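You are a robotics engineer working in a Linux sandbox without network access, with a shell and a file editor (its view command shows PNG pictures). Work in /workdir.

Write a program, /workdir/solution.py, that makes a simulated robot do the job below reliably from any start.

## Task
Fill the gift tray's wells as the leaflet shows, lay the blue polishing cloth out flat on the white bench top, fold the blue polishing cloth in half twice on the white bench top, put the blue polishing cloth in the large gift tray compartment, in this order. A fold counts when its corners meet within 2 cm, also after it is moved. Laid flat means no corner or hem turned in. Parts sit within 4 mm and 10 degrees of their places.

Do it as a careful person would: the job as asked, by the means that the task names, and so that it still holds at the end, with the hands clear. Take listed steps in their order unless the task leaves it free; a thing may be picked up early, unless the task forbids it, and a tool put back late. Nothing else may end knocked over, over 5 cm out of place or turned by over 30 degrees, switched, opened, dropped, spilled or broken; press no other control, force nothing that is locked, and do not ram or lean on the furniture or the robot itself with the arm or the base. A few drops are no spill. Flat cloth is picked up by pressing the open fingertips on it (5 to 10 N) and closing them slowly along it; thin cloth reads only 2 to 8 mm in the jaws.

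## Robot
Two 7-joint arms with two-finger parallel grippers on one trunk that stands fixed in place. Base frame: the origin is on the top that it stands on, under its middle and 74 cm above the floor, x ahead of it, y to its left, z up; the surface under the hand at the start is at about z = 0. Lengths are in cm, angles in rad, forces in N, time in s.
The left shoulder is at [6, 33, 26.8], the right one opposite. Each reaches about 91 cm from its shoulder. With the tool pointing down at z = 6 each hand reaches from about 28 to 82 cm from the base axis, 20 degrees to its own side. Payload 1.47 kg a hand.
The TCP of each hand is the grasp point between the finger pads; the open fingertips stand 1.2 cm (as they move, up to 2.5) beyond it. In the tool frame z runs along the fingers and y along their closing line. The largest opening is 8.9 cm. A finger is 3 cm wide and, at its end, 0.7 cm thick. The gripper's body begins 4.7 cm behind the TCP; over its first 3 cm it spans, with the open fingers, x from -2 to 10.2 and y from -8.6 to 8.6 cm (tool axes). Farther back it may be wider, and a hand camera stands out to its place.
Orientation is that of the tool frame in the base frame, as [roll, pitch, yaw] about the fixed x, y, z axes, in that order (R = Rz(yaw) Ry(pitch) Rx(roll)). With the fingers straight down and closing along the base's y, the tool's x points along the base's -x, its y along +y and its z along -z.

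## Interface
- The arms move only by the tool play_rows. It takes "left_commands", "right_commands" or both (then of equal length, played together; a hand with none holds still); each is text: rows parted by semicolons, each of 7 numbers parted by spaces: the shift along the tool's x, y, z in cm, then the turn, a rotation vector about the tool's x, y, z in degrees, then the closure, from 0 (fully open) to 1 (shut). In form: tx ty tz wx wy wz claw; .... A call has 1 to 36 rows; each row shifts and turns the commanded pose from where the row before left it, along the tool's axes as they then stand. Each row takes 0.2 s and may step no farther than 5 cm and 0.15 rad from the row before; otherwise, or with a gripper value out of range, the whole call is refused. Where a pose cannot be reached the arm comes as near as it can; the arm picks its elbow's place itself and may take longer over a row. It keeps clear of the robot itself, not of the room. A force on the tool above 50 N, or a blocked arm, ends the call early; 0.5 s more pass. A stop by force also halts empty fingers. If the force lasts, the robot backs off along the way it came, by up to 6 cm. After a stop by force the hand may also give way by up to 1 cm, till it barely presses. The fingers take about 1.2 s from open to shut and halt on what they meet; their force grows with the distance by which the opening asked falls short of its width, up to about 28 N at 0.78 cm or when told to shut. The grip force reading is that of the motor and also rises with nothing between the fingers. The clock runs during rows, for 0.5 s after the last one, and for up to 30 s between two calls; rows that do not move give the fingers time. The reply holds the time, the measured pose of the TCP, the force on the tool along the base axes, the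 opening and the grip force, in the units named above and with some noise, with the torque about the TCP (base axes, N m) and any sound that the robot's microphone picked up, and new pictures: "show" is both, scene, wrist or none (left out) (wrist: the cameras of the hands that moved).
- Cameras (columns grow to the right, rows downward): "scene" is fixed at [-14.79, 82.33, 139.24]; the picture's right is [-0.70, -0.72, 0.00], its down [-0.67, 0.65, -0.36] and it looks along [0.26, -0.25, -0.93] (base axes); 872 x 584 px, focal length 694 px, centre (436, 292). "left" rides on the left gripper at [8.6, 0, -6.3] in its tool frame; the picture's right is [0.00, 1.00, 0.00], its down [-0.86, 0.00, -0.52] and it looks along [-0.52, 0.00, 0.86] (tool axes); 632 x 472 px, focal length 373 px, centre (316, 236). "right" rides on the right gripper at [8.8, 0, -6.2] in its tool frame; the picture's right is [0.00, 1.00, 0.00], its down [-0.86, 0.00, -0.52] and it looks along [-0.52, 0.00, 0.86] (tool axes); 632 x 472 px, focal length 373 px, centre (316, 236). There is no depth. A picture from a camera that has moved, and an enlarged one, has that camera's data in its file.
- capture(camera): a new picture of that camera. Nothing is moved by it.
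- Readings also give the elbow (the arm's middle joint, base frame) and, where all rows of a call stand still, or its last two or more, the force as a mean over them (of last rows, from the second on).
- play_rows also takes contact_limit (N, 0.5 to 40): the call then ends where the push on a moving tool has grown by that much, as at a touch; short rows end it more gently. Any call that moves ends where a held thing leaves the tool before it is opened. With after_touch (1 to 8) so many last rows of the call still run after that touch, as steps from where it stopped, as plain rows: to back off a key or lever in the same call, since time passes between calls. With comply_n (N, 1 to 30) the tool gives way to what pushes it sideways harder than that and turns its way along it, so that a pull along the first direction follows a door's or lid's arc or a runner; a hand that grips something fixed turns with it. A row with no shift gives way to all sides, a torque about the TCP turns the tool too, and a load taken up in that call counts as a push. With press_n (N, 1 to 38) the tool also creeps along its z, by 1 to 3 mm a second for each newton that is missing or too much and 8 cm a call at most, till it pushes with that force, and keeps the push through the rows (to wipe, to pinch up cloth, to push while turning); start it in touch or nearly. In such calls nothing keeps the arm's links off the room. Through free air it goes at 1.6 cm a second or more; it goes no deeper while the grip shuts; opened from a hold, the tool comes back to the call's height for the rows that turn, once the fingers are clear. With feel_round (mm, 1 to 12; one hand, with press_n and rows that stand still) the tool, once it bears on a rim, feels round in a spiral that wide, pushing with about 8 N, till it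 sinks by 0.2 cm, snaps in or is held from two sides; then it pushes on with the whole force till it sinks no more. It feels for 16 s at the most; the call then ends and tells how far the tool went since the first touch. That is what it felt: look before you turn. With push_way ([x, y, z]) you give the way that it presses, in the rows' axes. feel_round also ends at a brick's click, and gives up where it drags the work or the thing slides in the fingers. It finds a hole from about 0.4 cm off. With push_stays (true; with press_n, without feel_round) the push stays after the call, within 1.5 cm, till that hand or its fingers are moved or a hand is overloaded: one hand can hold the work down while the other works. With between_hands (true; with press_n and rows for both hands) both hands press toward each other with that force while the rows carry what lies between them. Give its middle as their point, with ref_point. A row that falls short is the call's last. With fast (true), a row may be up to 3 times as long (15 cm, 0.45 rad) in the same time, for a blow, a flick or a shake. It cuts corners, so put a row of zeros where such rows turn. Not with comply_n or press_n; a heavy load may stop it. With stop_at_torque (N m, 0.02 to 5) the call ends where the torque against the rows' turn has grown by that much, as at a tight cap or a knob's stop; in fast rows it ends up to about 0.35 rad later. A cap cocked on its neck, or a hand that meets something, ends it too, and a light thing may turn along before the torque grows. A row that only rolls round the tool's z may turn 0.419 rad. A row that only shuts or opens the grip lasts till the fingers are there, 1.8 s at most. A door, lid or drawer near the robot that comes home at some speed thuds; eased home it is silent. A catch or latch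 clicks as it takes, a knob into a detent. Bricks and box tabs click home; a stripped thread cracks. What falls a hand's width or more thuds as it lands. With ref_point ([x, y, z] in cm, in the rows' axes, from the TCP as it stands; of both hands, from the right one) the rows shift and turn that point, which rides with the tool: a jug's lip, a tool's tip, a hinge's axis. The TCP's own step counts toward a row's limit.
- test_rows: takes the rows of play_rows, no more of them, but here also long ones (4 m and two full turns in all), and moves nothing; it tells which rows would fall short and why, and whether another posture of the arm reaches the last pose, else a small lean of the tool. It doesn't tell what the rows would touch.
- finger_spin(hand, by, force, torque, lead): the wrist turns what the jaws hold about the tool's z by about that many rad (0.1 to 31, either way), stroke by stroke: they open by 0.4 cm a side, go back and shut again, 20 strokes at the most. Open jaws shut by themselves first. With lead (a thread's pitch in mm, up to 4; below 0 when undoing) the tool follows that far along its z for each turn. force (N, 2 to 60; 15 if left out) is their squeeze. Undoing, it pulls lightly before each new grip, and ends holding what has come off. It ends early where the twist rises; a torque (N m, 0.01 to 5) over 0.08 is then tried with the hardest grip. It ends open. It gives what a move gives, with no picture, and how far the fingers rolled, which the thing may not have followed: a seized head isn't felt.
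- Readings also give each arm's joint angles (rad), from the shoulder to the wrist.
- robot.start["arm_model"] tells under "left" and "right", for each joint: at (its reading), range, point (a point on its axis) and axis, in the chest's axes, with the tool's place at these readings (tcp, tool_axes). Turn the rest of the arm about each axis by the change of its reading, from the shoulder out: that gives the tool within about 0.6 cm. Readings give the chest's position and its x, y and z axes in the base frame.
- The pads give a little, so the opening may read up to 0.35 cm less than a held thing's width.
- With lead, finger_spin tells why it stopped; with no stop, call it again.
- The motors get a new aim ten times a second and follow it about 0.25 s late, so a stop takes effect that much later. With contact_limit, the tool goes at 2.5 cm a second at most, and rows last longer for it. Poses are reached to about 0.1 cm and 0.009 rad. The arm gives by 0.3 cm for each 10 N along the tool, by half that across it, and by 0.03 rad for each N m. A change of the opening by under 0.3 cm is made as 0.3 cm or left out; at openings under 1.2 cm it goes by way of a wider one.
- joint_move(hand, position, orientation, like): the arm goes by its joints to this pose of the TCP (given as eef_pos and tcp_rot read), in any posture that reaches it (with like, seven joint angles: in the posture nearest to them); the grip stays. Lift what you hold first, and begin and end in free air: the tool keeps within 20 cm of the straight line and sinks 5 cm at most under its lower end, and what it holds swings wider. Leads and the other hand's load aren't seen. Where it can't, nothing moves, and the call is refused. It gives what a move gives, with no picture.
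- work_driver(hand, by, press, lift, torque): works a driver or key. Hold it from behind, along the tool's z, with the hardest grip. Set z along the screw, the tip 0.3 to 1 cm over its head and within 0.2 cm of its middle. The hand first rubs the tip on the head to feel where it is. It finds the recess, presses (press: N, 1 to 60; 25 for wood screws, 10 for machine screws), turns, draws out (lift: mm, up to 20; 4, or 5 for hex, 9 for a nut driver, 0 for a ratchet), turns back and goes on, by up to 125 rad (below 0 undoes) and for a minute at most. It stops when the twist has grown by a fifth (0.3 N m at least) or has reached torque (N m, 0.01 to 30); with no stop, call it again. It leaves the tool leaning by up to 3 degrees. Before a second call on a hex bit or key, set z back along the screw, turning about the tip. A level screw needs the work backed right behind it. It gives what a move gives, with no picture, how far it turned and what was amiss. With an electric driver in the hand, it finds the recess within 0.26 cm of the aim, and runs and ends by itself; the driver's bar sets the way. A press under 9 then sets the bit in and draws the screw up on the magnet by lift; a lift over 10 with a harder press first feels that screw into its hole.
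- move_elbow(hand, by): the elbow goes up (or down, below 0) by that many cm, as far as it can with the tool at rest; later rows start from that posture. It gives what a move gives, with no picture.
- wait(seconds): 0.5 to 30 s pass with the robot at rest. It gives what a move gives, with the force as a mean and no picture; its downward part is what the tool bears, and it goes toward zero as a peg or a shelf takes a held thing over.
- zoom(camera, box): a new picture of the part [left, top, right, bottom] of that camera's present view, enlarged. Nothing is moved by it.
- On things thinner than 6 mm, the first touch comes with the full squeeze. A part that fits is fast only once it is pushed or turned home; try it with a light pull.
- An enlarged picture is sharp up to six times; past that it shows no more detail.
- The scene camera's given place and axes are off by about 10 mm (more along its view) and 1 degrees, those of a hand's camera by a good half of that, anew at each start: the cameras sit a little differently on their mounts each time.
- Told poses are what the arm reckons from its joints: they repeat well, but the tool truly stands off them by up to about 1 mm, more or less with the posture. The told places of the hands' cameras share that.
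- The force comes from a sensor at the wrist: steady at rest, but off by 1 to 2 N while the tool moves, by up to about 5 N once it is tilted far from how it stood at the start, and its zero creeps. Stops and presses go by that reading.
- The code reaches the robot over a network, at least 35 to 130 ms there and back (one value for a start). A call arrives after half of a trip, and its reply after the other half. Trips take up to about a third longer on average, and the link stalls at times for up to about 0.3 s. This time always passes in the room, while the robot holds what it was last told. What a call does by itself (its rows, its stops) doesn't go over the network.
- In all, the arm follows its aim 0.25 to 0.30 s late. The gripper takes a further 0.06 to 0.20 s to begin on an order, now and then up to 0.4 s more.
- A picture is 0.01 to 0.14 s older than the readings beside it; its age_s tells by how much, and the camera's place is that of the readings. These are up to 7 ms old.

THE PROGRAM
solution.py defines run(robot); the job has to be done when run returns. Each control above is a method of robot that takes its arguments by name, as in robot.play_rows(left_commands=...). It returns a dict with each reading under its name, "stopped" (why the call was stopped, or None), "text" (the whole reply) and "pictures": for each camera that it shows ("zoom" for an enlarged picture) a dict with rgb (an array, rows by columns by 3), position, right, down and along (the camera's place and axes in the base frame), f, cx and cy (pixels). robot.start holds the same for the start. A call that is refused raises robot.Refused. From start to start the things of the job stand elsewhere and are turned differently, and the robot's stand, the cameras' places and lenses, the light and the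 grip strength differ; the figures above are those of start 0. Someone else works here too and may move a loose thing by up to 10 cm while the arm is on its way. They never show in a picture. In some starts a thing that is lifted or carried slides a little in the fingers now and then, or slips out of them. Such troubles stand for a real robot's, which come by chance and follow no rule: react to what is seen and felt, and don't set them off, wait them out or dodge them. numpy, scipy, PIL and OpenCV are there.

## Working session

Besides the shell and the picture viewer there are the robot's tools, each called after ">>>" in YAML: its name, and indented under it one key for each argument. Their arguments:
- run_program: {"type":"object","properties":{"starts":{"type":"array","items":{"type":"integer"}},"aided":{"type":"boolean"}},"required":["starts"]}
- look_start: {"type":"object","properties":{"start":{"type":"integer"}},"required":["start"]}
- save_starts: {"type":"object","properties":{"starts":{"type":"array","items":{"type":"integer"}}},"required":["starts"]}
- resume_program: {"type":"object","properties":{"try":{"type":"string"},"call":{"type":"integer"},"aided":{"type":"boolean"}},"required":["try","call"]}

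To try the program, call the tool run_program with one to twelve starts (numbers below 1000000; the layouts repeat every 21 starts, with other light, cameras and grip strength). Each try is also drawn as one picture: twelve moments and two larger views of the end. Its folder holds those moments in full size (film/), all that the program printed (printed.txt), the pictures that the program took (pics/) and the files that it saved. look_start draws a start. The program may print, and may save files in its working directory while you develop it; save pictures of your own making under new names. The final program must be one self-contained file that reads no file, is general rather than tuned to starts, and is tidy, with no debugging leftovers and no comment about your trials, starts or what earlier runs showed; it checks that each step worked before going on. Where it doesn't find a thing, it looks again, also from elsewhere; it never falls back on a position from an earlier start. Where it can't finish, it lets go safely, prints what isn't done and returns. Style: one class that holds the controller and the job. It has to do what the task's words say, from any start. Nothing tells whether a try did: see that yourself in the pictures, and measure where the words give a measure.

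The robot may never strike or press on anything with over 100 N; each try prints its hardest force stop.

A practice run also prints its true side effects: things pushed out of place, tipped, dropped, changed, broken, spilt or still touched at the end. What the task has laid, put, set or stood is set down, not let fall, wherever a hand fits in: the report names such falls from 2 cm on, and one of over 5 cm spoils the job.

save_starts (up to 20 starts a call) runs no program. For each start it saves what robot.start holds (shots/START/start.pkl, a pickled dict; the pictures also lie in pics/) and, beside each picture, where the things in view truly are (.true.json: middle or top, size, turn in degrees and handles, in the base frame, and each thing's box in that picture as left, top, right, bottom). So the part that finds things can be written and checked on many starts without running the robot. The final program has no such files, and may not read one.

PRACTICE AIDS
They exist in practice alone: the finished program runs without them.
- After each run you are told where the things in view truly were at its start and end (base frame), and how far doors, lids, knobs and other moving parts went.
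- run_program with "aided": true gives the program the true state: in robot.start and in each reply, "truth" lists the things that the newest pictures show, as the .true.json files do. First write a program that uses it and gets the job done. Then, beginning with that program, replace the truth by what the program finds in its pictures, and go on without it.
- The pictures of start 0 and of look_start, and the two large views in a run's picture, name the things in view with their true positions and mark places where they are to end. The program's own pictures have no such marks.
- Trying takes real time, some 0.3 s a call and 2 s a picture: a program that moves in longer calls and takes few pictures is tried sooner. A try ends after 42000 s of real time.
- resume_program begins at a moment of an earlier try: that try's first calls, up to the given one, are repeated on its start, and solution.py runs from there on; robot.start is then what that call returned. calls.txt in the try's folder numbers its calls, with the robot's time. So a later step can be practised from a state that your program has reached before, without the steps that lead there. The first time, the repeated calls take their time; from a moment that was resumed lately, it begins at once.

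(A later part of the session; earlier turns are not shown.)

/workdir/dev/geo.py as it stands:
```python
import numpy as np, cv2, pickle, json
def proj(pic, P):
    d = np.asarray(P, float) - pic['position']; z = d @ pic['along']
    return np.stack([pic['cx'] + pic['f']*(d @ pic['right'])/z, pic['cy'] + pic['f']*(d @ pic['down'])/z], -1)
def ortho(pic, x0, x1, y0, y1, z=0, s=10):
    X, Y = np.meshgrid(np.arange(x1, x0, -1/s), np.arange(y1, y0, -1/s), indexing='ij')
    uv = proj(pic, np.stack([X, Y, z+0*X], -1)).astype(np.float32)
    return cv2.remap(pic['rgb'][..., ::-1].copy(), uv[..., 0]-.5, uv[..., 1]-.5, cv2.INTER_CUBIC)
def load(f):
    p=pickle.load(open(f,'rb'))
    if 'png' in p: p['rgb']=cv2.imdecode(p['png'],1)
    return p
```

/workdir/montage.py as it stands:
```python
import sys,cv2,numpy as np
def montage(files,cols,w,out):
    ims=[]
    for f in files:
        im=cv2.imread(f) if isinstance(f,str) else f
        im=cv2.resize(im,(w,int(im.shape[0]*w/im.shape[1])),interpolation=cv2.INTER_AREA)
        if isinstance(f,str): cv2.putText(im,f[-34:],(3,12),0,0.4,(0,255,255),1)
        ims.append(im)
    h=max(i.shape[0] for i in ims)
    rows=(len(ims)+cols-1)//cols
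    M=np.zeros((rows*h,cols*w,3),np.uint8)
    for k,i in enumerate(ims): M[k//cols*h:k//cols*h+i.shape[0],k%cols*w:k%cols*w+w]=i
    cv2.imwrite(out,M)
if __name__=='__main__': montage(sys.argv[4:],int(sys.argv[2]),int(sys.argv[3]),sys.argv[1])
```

```bash
cd /workdir && cat > dev/uc.py <<'E'
import glob,re,sys
for pat in sys.argv[1:]:
  for f in sorted(glob.glob(f'/workdir/runs/{pat}/log.txt')):
    L=open(f).read().split('\n'); last=''; n=''
    for i,l in enumerate(L):
        if l.startswith('#'): n=l.split()[0]
        if l.startswith('CORNER'): last=l
        if l.startswith('UNCURL'):
            ws=[];nx=''
            for m in L[i+1:]:
                if m.startswith('CORNER'): nx=m; break
                if 'uncurl' in m and ' w=' in m: ws.append(re.search(r'w=([\d.]+)',m)[1])
                if '!!' in m: ws.append('!'+m.strip()[3:30])
            s=lambda l:(lambda w:'%s(%s,%s|%s %s,%s,%s)'%(w[1],w[3],w[5],w[6],w[8],w[10],w[12]) if len(w)>6 else '')(l.split())
            print(f.split('/')[-2].replace('start',''),n,s(last),ws[1:-2],s(nx))
E
python3 dev/uc.py '096_*' '100_*'
```

```text
096_52 #266 45(0.91,1.0|c3 1.6,-0.4,2.1) ['0.17', '0.17'] 45(0.08,0.6|c3 0.1,0.2,0.7)
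096_52 #335 -45(0.97,1.0|c1 1.0,-0.2,1.4) ['0.13', '0.13'] -45(0.21,0.5|c1 0.2,-0.2,0.9)
096_52 #395 45(0.81,1.3|c3 0.8,0.3,1.5) ['0.13', '0.13'] 45(0.14,1.0|c3 0.2,-0.1,1.1)
096_52 #484 -45(1.32,1.3|c1 1.5,0.1,2.0) ['0.13', '0.13'] -45(0.23,0.6|c1 0.3,0.2,0.8)
096_52 #680 -45(1.10,1.1|c1 1.1,-0.2,1.5) ['0.13', '0.13'] -45(0.35,0.7|c1 0.4,-0.1,1.0)
096_52 #742 45(0.71,1.2|c3 1.4,-0.4,2.5) ['0.17', '0.17'] 45(0.73,2.0|c3 1.0,-0.3,2.5)
096_52 #837 -45(1.11,1.1|c1 1.2,-0.2,1.5) ['0.13', '0.13'] -45(0.42,0.8|c1 0.5,-0.1,1.1)
096_52 #910 45(0.59,1.6|c2 1.3,-2.1,3.3) ['0.17', '0.17'] 45(0.16,1.2|c2 0.4,-2.2,1.7)
096_52 #986 45(0.59,1.1|c1 0.5,-0.4,1.4) ['0.13', '0.13'] 45(0.45,1.6|c1 0.3,-0.9,1.8)
096_52 #1101 45(0.54,0.8|c1 0.5,-0.4,1.0) ['0.17', '0.17'] 45(0.29,-0.3|c1 0.2,-0.2,0.1)
096_53 #632 -45(0.58,0.9|c3 0.6,-0.6,1.2) ['0.12', '0.12'] -45(1.15,1.8|c3 1.0,-0.1,2.0)
096_53 #727 45(0.62,1.4|c1 1.0,-1.0,1.8) ['0.0'] 45(0.33,1.0|c1 0.6,-0.1,1.2)
096_53 #805 -45(0.72,0.8|c3 0.8,0.8,1.2) ['0.0'] -45(1.16,0.7|c3 1.5,0.7,1.4)
096_53 #862 45(0.50,1.5|c1 0.5,-0.1,1.6) ['0.0'] 45(0.19,0.9|c1 0.1,-0.1,1.1)
096_53 #940 -45(0.71,1.0|c3 0.7,0.5,1.2) ['!NEAR SILL 0.28 left uncurl>', '0.08'] -45(1.50,0.9|c3 1.6,0.2,1.2)
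096_54 #869 45(1.46,1.1|c3 1.9,0.1,2.1) ['0.16', '0.16'] 45(0.57,1.4|c3 0.8,-0.4,1.6)
096_54 #880 45(0.57,1.4|c3 0.8,-0.4,1.6) ['0.12', '0.12'] 45(0.66,1.6|c3 0.6,-0.2,1.7)
096_54 #1015 45(0.73,1.1|c3 0.8,-0.1,1.4) ['0.12', '0.12'] 45(0.59,1.4|c3 0.7,-0.4,1.6)
096_54 #1026 45(0.59,1.4|c3 0.7,-0.4,1.6) ['0.12', '0.12'] 45(0.63,1.3|c3 0.6,-0.0,1.4)
096_55 #368 45(1.14,0.9|c3 1.5,-0.2,0.1) ['0.0'] 45(1.22,0.9|c3 1.5,-0.1,0.1)
096_55 #423 45(0.79,1.1|c0 0.8,-0.5,1.3) ['0.11', '0.11'] 45(0.81,1.0|c0 0.8,-0.2,1.3)
096_55 #487 45(1.49,1.0|c3 1.6,-0.1,0.4) ['0.0'] 45(1.49,1.0|c3 1.7,-0.0,0.2)
096_55 #628 45(1.45,0.9|c3 1.8,-0.2,0.2) ['0.0'] 45(1.25,-1.1|c3 1.6,-0.2,0.2)
096_55 #747 -45(0.88,1.1|c1 1.4,-0.9,1.5) ['0.11', '0.11'] -45(0.75,2.0|c1 1.3,-1.3,2.4)
096_55 #758 -45(0.75,2.0|c1 1.3,-1.3,2.4) ['0.16', '0.16'] -45(0.59,-0.0|c1 0.5,0.4,0.1)
096_55 #823 45(1.37,0.9|c3 1.5,-0.1,0.2) ['0.0'] 45(1.93,0.7|c3 2.0,0.1,0.5)
096_56 #279 45(1.03,1.4|c3 4.5,2.3,0.1) ['0.2', '0.0'] -45(0.44,1.3|c3 4.4,-0.4,0.1)
096_56 #443 45(0.68,1.1|c0 0.7,0.4,1.3) ['0.16', '0.16'] 45(0.51,0.7|c0 0.5,0.3,0.8)
096_56 #574 -45(0.84,1.1|c3 0.9,-0.2,1.4) ['0.12', '0.12'] -45(0.07,0.1|c3 -0.0,-0.2,0.2)
096_56 #634 45(0.89,0.8|c1 1.1,0.6,1.2) ['0.12', '0.12'] 45(0.41,1.6|c1 0.3,1.1,1.8)
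096_56 #711 -45(0.69,1.0|c3 0.8,-0.3,1.3) ['0.12', '0.12'] -45(0.06,0.0|c3 -0.0,-0.5,0.3)
096_58 #378 45(0.77,1.2|c3 0.8,0.8,1.4) ['0.11', '0.11'] 45(0.19,0.7|c3 0.2,0.5,0.8)
096_58 #448 -45(0.85,1.1|c1 0.8,-0.2,1.3) ['0.11', '0.11'] -45(0.22,0.7|c1 0.1,0.0,0.9)
096_58 #509 45(1.17,2.1|c3 1.0,0.1,2.2) ['0.15', '0.15'] 45(0.11,-1.0|c3 0.2,-0.4,1.1)
096_58 #530 -45(0.56,1.1|c2 0.5,0.7,1.2) ['0.15', '0.15'] -45(0.63,1.2|c2 0.5,1.1,1.3)
096_58 #591 45(1.50,0.8|c0 2.9,-0.2,0.7) ['0.0'] 45(1.98,0.9|c0 3.2,-0.8,0.9)
096_58 #610 -45(0.60,1.4|c1 0.5,-0.3,1.4) ['0.15', '0.15'] -45(0.36,-0.1|c1 0.2,-0.1,0.1)
096_58 #676 -45(0.68,1.2|c2 0.7,0.5,1.2) ['0.11', '0.0'] 45(1.56,1.0|c0 3.0,-0.1,1.2)
096_58 #723 45(1.36,1.2|c0 2.8,-0.0,1.2) ['0.15', '0.15'] 45(2.11,1.6|c0 3.5,-0.4,1.3)
096_58 #744 -45(1.14,1.5|c1 1.1,-0.2,1.6) ['0.11', '0.11'] -45(0.90,1.3|c1 0.9,-0.1,1.5)
096_58 #755 -45(0.90,1.3|c1 0.9,-0.1,1.5) ['0.11', '0.11'] -45(1.07,1.6|c1 1.0,-0.2,1.7)
096_58 #860 45(1.40,1.1|c0 2.9,-0.1,1.0) ['0.0'] 45(1.97,0.8|c0 3.7,0.1,1.0)
096_58 #879 -45(0.91,1.4|c1 1.0,0.0,1.6) ['0.11', '0.11'] -45(0.54,1.6|c1 0.4,0.6,1.7)
096_58 #890 -45(0.54,1.6|c1 0.4,0.6,1.7) ['0.15', '0.15'] -45(0.14,0.1|c1 0.1,-0.1,0.2)
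096_58 #1102 -45(0.78,1.7|c0 2.6,-0.0,0.8) [] 
096_59 #297 -45(0.94,1.1|c1 1.0,-0.2,1.4) ['0.11', '0.11'] -45(0.16,0.6|c1 0.1,-0.1,0.7)
096_59 #425 -45(1.04,1.7|c1 1.0,0.0,1.9) ['0.11', '0.11'] -45(0.18,0.3|c1 0.2,-0.1,0.6)
096_59 #561 -45(1.12,1.4|c1 1.1,-0.5,1.7) ['0.15', '0.15'] -45(0.37,-0.4|c1 0.4,-0.0,0.7)
096_61 #484 45(0.45,1.3|c1 0.4,-0.5,1.4) ['0.17', '0.17'] 45(0.23,0.3|c1 0.2,-0.3,0.4)
096_61 #505 -45(0.50,1.1|c2 0.5,0.7,1.4) ['0.21', '0.21'] -45(0.58,1.1|c2 0.5,0.5,1.5)
096_61 #614 45(0.65,1.0|c1 0.7,-0.0,1.2) ['0.13', '0.13'] 45(0.18,0.8|c1 0.2,-0.5,1.0)
096_62 #252 -45(0.67,2.0|c0 1.6,-0.5,2.2) ['0.16', '0.16'] -45(0.97,1.7|c0 1.2,0.6,1.9)
096_62 #299 45(0.89,1.4|c2 0.8,-0.1,1.3) ['0.16', '0.16'] 45(0.79,1.0|c2 0.8,0.4,1.1)
096_62 #310 45(0.79,1.0|c2 0.8,0.4,1.1) ['0.04'] 45(1.45,0.5|c2 1.7,1.0,1.7)
096_62 #330 -45(1.41,1.2|c3 1.4,-0.3,1.9) ['0.16', '0.16'] -45(0.23,-1.2|c3 0.3,0.0,0.4)
096_62 #454 -45(0.65,1.1|c3 0.7,0.3,1.4) ['0.12', '0.12'] -45(0.13,0.0|c3 0.1,0.3,0.5)
096_62 #593 -45(0.63,0.9|c3 0.6,0.3,1.2) ['0.12', '0.12'] -45(1.61,0.2|c3 0.3,-1.8,3.3)
096_62 #716 -45(0.75,0.9|c3 0.8,0.0,1.1) ['0.12', '0.12'] -45(0.10,0.3|c3 0.0,0.2,0.4)
100_65 #693 45(1.96,1.5|c3 2.4,-0.2,2.9) ['0.16', '0.16'] 45(0.93,-2.0|c3 1.2,-0.8,2.6)
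100_65 #713 45(1.62,2.1|c3 1.1,-0.3,1.8) ['0.0'] 45(0.32,0.3|c3 0.7,-0.3,1.1)
100_65 #790 -45(1.55,2.4|c1 2.0,-0.2,2.6) ['0.16', '0.16'] -45(0.69,1.3|c1 0.9,0.3,1.6)
100_65 #801 -45(0.69,1.3|c1 0.9,0.3,1.6) ['0.16', '0.16'] -45(1.49,0.8|c1 1.6,-0.2,0.1)
100_65 #985 -45(1.14,1.9|c1 1.0,0.2,0.4) ['0.16', '0.16'] -45(1.20,0.6|c1 1.2,0.6,0.6)
100_65 #1005 -45(0.54,1.3|c1 1.4,0.8,0.5) ['0.0'] -45(0.90,0.3|c1 1.3,0.1,0.1)
100_65 #1278 45(0.91,0.9|c1 0.9,0.1,1.4) ['0.12', '0.12'] 45(0.30,1.1|c1 0.3,-0.1,1.2)
100_66 #280 45(1.01,1.9|c3 0.8,0.4,2.0) ['0.15', '0.15'] 45(0.19,0.0|c3 0.1,-0.3,0.6)
100_67 #283 -45(0.73,1.4|c3 0.7,0.5,1.8) ['0.11', '0.11'] -45(2.01,0.8|c3 2.1,0.4,2.7)
100_67 #339 45(1.17,1.1|c1 1.3,0.4,1.7) ['0.15', '0.11'] 45(0.28,0.2|c1 0.1,0.5,0.5)
100_68 #306 45(1.75,1.0|c3 2.6,0.6,2.1) ['0.16', '0.16'] 45(0.88,0.6|c3 1.2,-0.3,2.1)
100_68 #326 45(0.78,1.2|c3 1.6,0.1,1.9) ['0.12', '0.12'] 45(0.38,1.7|c3 0.8,-0.6,2.3)
100_69 #312 -45(0.78,1.1|c3 0.9,0.1,1.4) ['0.11', '0.11'] -45(0.41,0.8|c3 0.5,0.1,1.0)
100_70 #322 45(1.30,1.6|c2 2.8,1.4,1.8) ['0.0'] 45(2.05,0.4|c2 2.7,2.6,1.3)
100_70 #389 45(0.75,1.0|c1 0.8,-0.3,1.4) ['0.13', '0.13'] 45(1.16,1.9|c1 1.1,0.1,2.1)
100_70 #652 45(1.13,0.9|c3 1.1,1.1,1.1) ['0.16', '0.16'] 45(1.41,0.6|c3 2.1,0.5,0.1)
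100_70 #719 -45(0.85,0.9|c1 1.3,0.4,1.2) ['0.07'] -45(0.98,0.7|c1 1.0,0.3,1.0)
100_71 #314 -45(0.90,1.3|c0 1.1,0.6,1.5) ['0.0'] -45(0.68,0.6|c0 0.6,-0.8,0.7)
100_72 #268 -45(0.78,0.8|c1 0.8,0.4,0.9) ['0.16', '0.16'] -45(1.08,0.3|c1 1.2,0.6,0.2)
100_72 #553 45(0.63,1.3|c1 0.7,-0.6,1.6) ['0.11', '0.11'] 45(0.60,1.2|c1 0.6,-0.5,1.6)
100_72 #680 -45(2.01,1.2|c3 3.2,0.1,2.6) ['0.16', '0.16'] -45(0.53,-1.4|c3 1.1,0.3,2.0)
100_72 #845 -45(1.97,1.3|c3 3.1,-0.1,2.6) ['0.16', '0.16'] -45(1.25,0.5|c3 1.9,-0.3,2.4)
100_72 #865 -45(1.33,0.9|c3 1.9,-0.4,2.4) ['0.16', '0.16'] -45(1.26,1.6|c3 1.5,-0.2,2.2)
100_72 #923 45(0.67,1.5|c1 0.8,-0.8,1.8) ['0.19', '0.19'] 45(1.10,1.9|c1 1.1,-0.8,2.0)
100_72 #1024 -45(1.31,1.3|c3 2.0,-0.2,2.2) ['0.16', '0.16'] -45(0.98,1.9|c3 1.3,0.4,2.4)
100_72 #1035 -45(0.98,1.9|c3 1.3,0.4,2.4) ['0.11', '0.11'] -45(0.44,2.2|c3 0.6,0.9,2.5)
100_72 #1185 -45(1.28,1.6|c3 2.0,0.5,2.7) ['0.16', '0.16'] -45(1.30,2.2|c3 1.5,0.6,2.5)
100_72 #1231 45(0.80,1.4|c1 1.7,-1.1,1.3) ['0.16', '0.16'] 45(0.55,1.2|c1 1.5,-1.2,1.5)
100_72 #1252 -45(0.79,0.9|c0 1.2,1.0,1.7) ['0.0'] -45(0.66,0.7|c0 0.8,-0.4,1.0)
100_73 #510 -45(0.98,0.9|c3 1.1,0.2,1.1) ['0.15', '0.15'] -45(0.79,1.0|c3 0.9,0.3,1.2)
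100_73 #521 -45(0.79,1.0|c3 0.9,0.3,1.2) ['0.15', '0.15'] -45(1.25,0.7|c3 1.7,-0.3,0.1)
100_73 #704 45(1.02,0.8|c1 1.4,-0.2,0.1) ['0.04'] 45(0.90,0.5|c1 1.6,-0.1,0.1)
100_74 #317 45(0.83,1.3|c2 0.8,-0.0,1.4) ['0.16', '0.16'] 45(2.14,1.7|c2 2.2,0.3,2.6)
100_74 #460 -45(1.31,1.7|c1 1.2,-0.4,1.7) ['0.16', '0.16'] -45(0.30,0.0|c1 0.3,-0.3,0.3)
```

```bash
cd /workdir && cat dev/cs.py dev/cp.py; cat src/10_geom.py; sed -n '/^def cloth_cells/,$p' src/20_vis.py
```

```text
exec(open('/workdir/dev/off.py').read())
# close views of corners: RUN start:index,...   (index of CORNER line)
ims=[]
for a in sys.argv[2:]:
    s,ix=a.split(':'); d=f'/workdir/runs/{sys.argv[1]}_start{s}/'; caps=[]; rec=[]
    for l in open(d+'log.txt'):
        if ' cap ' in l: caps.append(int(l.split()[0][1:]))
        if l.startswith('CORNER'): rec.append((caps[-2:],l.split()))
    for i in ix.split(','):
        cs,w=rec[int(i)]
        for c in cs:
            j,v=restore(d+f'c{c:03d}.pkl'); C=np.array([t for t in v.truth if 'polishing' in t['name']][0]['own_corners'])[int(w[6][1])]
            q=to_pixels(v,C); im=cv2.resize(cv2.getRectSubPix(v.rgb[...,::-1].copy(),(220,220),tuple(q-[0,20])),(330,330),interpolation=cv2.INTER_CUBIC)
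            im=(255*(im/im.max())**0.8).astype(np.uint8); cv2.circle(im,(165,195),2,(0,0,255),-1)
            cv2.putText(im,f'{s}#{c} {w[6]} {w[8]},{w[12]}',(3,18),0,0.6,(0,0,255),2); ims.append(im)
montage(ims,4,330,'/workdir/tmp/a.png')
import sys
exec(open('/workdir/dev/cv.py').read().split("if __name__")[0])
# ortho views: RUN cols width start:call,call ...
ims=[]
for a in sys.argv[4:]:
    s,cs=a.split(':')
    for c in cs.split(','):
        f=[f for f in sorted(glob.glob(f'/workdir/runs/{sys.argv[1]}_start{s}/c*.pkl')) if int(f.split('/c')[-1][:-4])<=int(c)][-1]
        im=ortho(f,(10,60,0,50),6); T=[t for t in pickle.load(open(f,'rb'))['truth'] or [] if 'polishing' in t['name']]
        if T: cv2.putText(im,'z '+' '.join(k+'%.1f'%q[2] for k,q in zip('rgmy',T[0]['own_corners'])),(3,294),0,0.55,(0,0,255),2)
        ims.append(im)
montage(ims,int(sys.argv[2]),int(sys.argv[3]),'/workdir/tmp/a.png')


def unit(v):
    v = np.asarray(v, float)
    return v / np.maximum(np.linalg.norm(v, axis=-1, keepdims=True), 1e-9)


def length(v):
    return np.linalg.norm(v, axis=-1)


def heading(v):
    v = np.asarray(v, float)
    return np.degrees(np.arctan2(v[..., 1], v[..., 0]))


def toward(angle):
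    return np.stack([np.cos(np.radians(angle)), np.sin(np.radians(angle))], -1)


def wrap(angle, period=360.0):
    return (angle + period / 2) % period - period / 2


def turned(points, angle):
    return np.asarray(points, float) @ np.array([toward(angle), toward(angle + 90)])


def pose_at(xy, z, yaw, lean=(0.0, 0.0)):
    return np.array([xy[0], xy[1], z, yaw, lean[0], lean[1]], float)


def raised(pose, z):
    return pose_at(pose, z, pose[3], pose[4:])


def axes_of(poses):
    """The tool's axes (as columns) for one pose or an array of them."""
    poses = np.asarray(poses, float)
    zero = np.zeros_like(poses[..., 0])
    lean = Rotation.from_rotvec(np.stack([-poses[..., 5], poses[..., 4], zero], -1), degrees=True)
    spin = Rotation.from_rotvec(np.stack([zero, zero, poses[..., 3]], -1), degrees=True)
    return (lean * spin).as_matrix() * [-1.0, 1.0, -1.0]


def pose_of(position, axes):
    up = -axes[:, 2]
    lean = unit(up[:2]) * np.degrees(np.arctan2(length(up[:2]), up[2]))
    spin = axes_of(pose_at(position, 0, 0, lean)).T @ axes
    return pose_at(position, position[2], -heading(spin[:, 0]), lean)


def fingertip(width):
    """How far the fingertips stand beyond the TCP at this opening."""
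    return np.sqrt(5.5 ** 2 - (width / 2 - 0.8) ** 2) - 2.94


def tip_pose(xy, z, yaw, lean=(0.0, 0.0), width=0.2):
    """The pose that has the middle of the fingertips at this place."""
    pose = pose_at(xy, z, yaw, lean)
    pose[:3] -= fingertip(width) * axes_of(pose)[:, 2]
    return pose


def shifted(pose, xy=(0.0, 0.0), z=0.0):
    return pose + pose_at(xy, z, 0.0)


def box_distance(points, low, high):
    """Signed distance to an axis-parallel box."""
    beyond = np.maximum(np.asarray(low) - points, points - np.asarray(high))
    return length(np.maximum(beyond, 0)) + np.minimum(beyond.max(-1), 0)


def link_frames(hand, joints):
    """The origin and the axes of each link and, last, of the tool."""
    origin, frame = SHOULDER[hand], np.eye(3)
    origins, frames = [], []
    for index, (offset, angle) in enumerate(zip(LINKS, np.r_[joints * JOINT_SENSE[hand], np.pi])):
        c, s = np.cos(angle), np.sin(angle)
        origin = origin + frame @ offset
        frame = frame @ ([[c, 0, s], [0, 1, 0], [-s, 0, c]] if index in (1, 3, 5) else [[c, -s, 0], [s, c, 0], [0, 0, 1]])
        origins.append(origin)
        frames.append(frame)
    return np.array(origins), np.array(frames)


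def sweep(hand, joints, poses, width, load):
    """Foresee the arm on its way through the poses, turning its joints as little as it can.

    Gives the spheres that cover it at each pose, and how much room its joints have left.
    """
    tip, half = fingertip(width), width / 2
    spheres = ARM_SPHERES + load
    for side in (-1, 1):
        spheres += [[7, x, side * (half + 0.3), tip - 0.5, 0.5] for x in (-1.1, 0, 1.1)]
        spheres += [[7, x, side * (half + 0.5), tip - 2.2, 0.8] for x in (-0.8, 0.8)]
        spheres += [[7, 0, side * (half + 0.9), tip - 4.4, 1.6], [7, 0, side * (half + 2.2), tip - 7, 2.0]]
    spheres = np.array(spheres) * [1, 1, JOINT_SENSE[hand][0], 1, 1]
    link = spheres[:, 0].astype(int)
    joints = np.array(joints)
    origins, frames = link_frames(hand, joints)
    centres, room = [], []
    for pose, axes in zip(poses, axes_of(poses)):
        for _ in range(4):
            hinges = frames[range(7), :, [2, 1, 2, 1, 2, 1, 2]] * JOINT_SENSE[hand][:, None]
            jacobian = np.c_[np.cross(hinges, origins[7] - origins[:7]), 20 * hinges].T
            error = np.r_[pose[:3] - origins[7], 10 * np.cross(frames[7].T, axes.T).sum(0)]
            joints += jacobian.T @ np.linalg.solve(jacobian @ jacobian.T + 0.5 * np.eye(6), error)
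            origins, frames = link_frames(hand, joints)
            short = length(pose[:3] - origins[7])
            if short < 0.2:
                break
        centres.append(origins[link] + np.einsum("nij,nj->ni", frames[link], spheres[:, 1:4]))
        room.append(-short if short > 0.5 else 12 * min(*(joints - JOINT_RANGE[0]), *(JOINT_RANGE[1] - joints)))
    return SimpleNamespace(centres=np.array(centres), radii=spheres[:, 4], room=np.array(room), joints=joints)


def lean_to_reach(xy):
    """How the left wrist has to lean outward for the fingers to reach a place near the arm's own foot."""
    out = xy - SHOULDER[LEFT][:2]
    return np.interp(length(out), [13, 24], [28, 0]) * unit(out)


def in_lane(along, across=0.0):
    return LANE[:2] + turned([along, across], LANE[2])
def cloth_cells(view):
    """Cell by cell of the bench: 1 where the view shows blue, -1 where it shows none, else 0."""
    return top_view(view, np.sign(view.blue - 0.15) * view.clear, [30.0, 42.0], 54, 0.3, 0.12)


def shape_of(mask, places):
    """A patch of cloth as it lies: its outline, its area and points all over it."""
    contour = max(cv2.findContours(mask, cv2.RETR_EXTERNAL, cv2.CHAIN_APPROX_NONE)[0], key=len)
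    outline, points = under(places, contour[:, 0]), places[mask > 0]
    return SimpleNamespace(outline=outline, points=points, middle=points.mean(0), area=area(outline))


def tip_of(cloth, reach):
    """The outline's point of greatest reach, and the heading from there into the cloth."""
    xy = cloth.outline[reach.argmax()]
    return SimpleNamespace(xy=xy, inward=heading(cloth.points[length(cloth.points - xy) < 5.0].mean(0) - xy))


def corners_of(cloth, about=LANE[2]):
    """The cloth's four outermost tips: far left, far right, near right, near left."""
    turn = about + wrap(cv2.minAreaRect(np.float32(cloth.outline))[2] - about, 90)
    return [tip_of(cloth, cloth.outline @ toward(turn + angle)) for angle in (45, -45, -135, 135)]


def frame_of(cloth, about=LANE[2]):
    """The quadrilateral along the cloth's four sides, and how far the outline strays from it."""
    tips, lines = np.array([tip.xy for tip in corners_of(cloth, about)]), []
    for a, b in zip(tips, np.roll(tips, -1, 0)):
        side = cloth.outline[length(cloth.outline - np.linspace(a, b, 25)[3:-3, None]).argmin(1)]
        dx, dy, x, y = cv2.fitLine(np.float32(side), cv2.DIST_L1, 0, 0.01, 0.01).ravel()
        lines.append([dy, -dx, dx * y - dy * x])
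    meetings = np.cross(lines, np.roll(lines, 1, 0))
    corners = meetings[:, :2] / (meetings[:, 2:] + 1e-9)
    gaps = length(cloth.outline - np.vstack([corners, resampled(corners, 200)])[:, None])
    return SimpleNamespace(corners=corners, middle=corners.mean(0), sides=length(corners - np.roll(corners, -1, 0)),
                           heading=heading([1, 1, -1, -1] @ corners), skew=np.ptp(length(corners[:2] - corners[2:])),
                           stray=max(gaps.min(0).max(), gaps.min(1).max()))


def hem_flaws(cloth, turn):
    """Where the hem that lies this way is turned in, from its narrow end on: the places to reach, and what it lacks."""
    frame = frame_of(cloth)
    way = frame.heading + turn
    along, across = turned(cloth.outline, -way).T
    _, low, high, _ = np.sort(frame.corners @ toward(way + 90))
    stations = np.linspace(low + 2.2, high - 2.2, 5)
    ends = along[np.argsort(abs(across - stations[:, None]))[:, :16]]
    lacks, edges = CLOTH_SIDE - np.ptp(ends, axis=1), turned(np.c_[ends.max(1), stations], way)
    lacks *= lacks.min() + ends.max() - ends.max(1) > lacks / 2
    flaws = [SimpleNamespace(xy=edge + lack * toward(way), inward=way + 180, lack=lack) for lack, edge in zip(lacks, edges) if lack > 1.0]
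    return flaws[::1 if lacks[0] < lacks[-1] else -1]


def corner_flaw(cloth, way):
    """The place that the corner pointing this way should reach, and what it lacks: the blunter it is, the wider its end."""
    along, across = turned(cloth.points, -way).T
    end = along > along.max() - 2.0
    lack = end.mean() * cloth.area / 4 - 1
    return SimpleNamespace(xy=turned([along.max() + lack, across[end].mean()], way), inward=way + 180, lack=lack)
```

```bash
cd /workdir && python3 dev/cs.py 100 72:1,2,18,19 67:1,2 65:1,3 73:4,5 && cat dev/off.py
```

```text
import glob, pickle, sys
src=''.join(open(f).read() for f in sorted(glob.glob('/workdir/src/[0-8]*.py')))
exec(compile(src,'src','exec'))
np.set_printoptions(precision=2, suppress=True, linewidth=200)
P = lambda *a: np.array((list(a)+[0, 0])[:6], float)
def offline(n=1):
    return GiftPacker(SimpleNamespace(start=pickle.load(open(f'/workdir/shots/{n}/start.pkl','rb'))))
sys.path[:0]=['/workdir/dev','/workdir']
from geo import load
from montage import montage
def vload(j, f):
    p = load(f); j.now.update(p['st']); v = j.view_of(p['cam'], p); v.truth = p['truth']; v.rgb = p['rgb']; v.file = f; v.p = p; return v
KIND = {'brooch mount':'brooch','polish phial':'phial','pill pot':'pot','thimble':'thimble','napkin ring':'ring'}
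def restore(f):
    p = load(f); j = offline(); vars(j).update(p['job']); return j, vload(j, f)
def why(j, v, kind, floor=0.0):
    for px in outlines(v, *part_colour(v, kind), convex=kind!="phial"):
        flat = to_level(v, px, 2.2+floor); f = robust_fit(lambda x: part_errors(v, PARTS[kind], px, x, floor), flat.mean(0))
        print(v.file[-8:], kind, px.mean(0), f.x, 'area %.2f' % (area(flat)/PARTS[kind].width**2), stands_out(v, kind, px), 'err', np.percentile(abs(f.fun), [50, 75]), 'room %.1f' % j.room_distance(np.linspace([*flat.mean(0), 2.2+floor], v.origin, 30)).min())
def show(v, kind, c, floor=0.0, size=110):
    q0 = np.round(to_pixels(v, np.r_[c, floor+2.0])); k = 330/size
    im = cv2.resize(cv2.getRectSubPix(v.rgb[..., ::-1].copy(), (size, size), tuple(q0-.5)), None, fx=k, fy=k, interpolation=cv2.INTER_CUBIC); im = (255*(im/255.)**0.7).astype(np.uint8)
    for px in outlines(v, *part_colour(v, kind), convex=kind!="phial"):
        for q in px: cv2.circle(im, tuple(((q-q0+size/2)*k).astype(int)), 1, (0, 255, 0))
    for z, r in PARTS[kind].profile:
        for q in to_pixels(v, at_height(c+r*toward(np.arange(0, 360, 8.)), floor+z)): cv2.circle(im, tuple(((q-q0+size/2)*k).astype(int)), 0, (255, 255, 0))
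    return im
```

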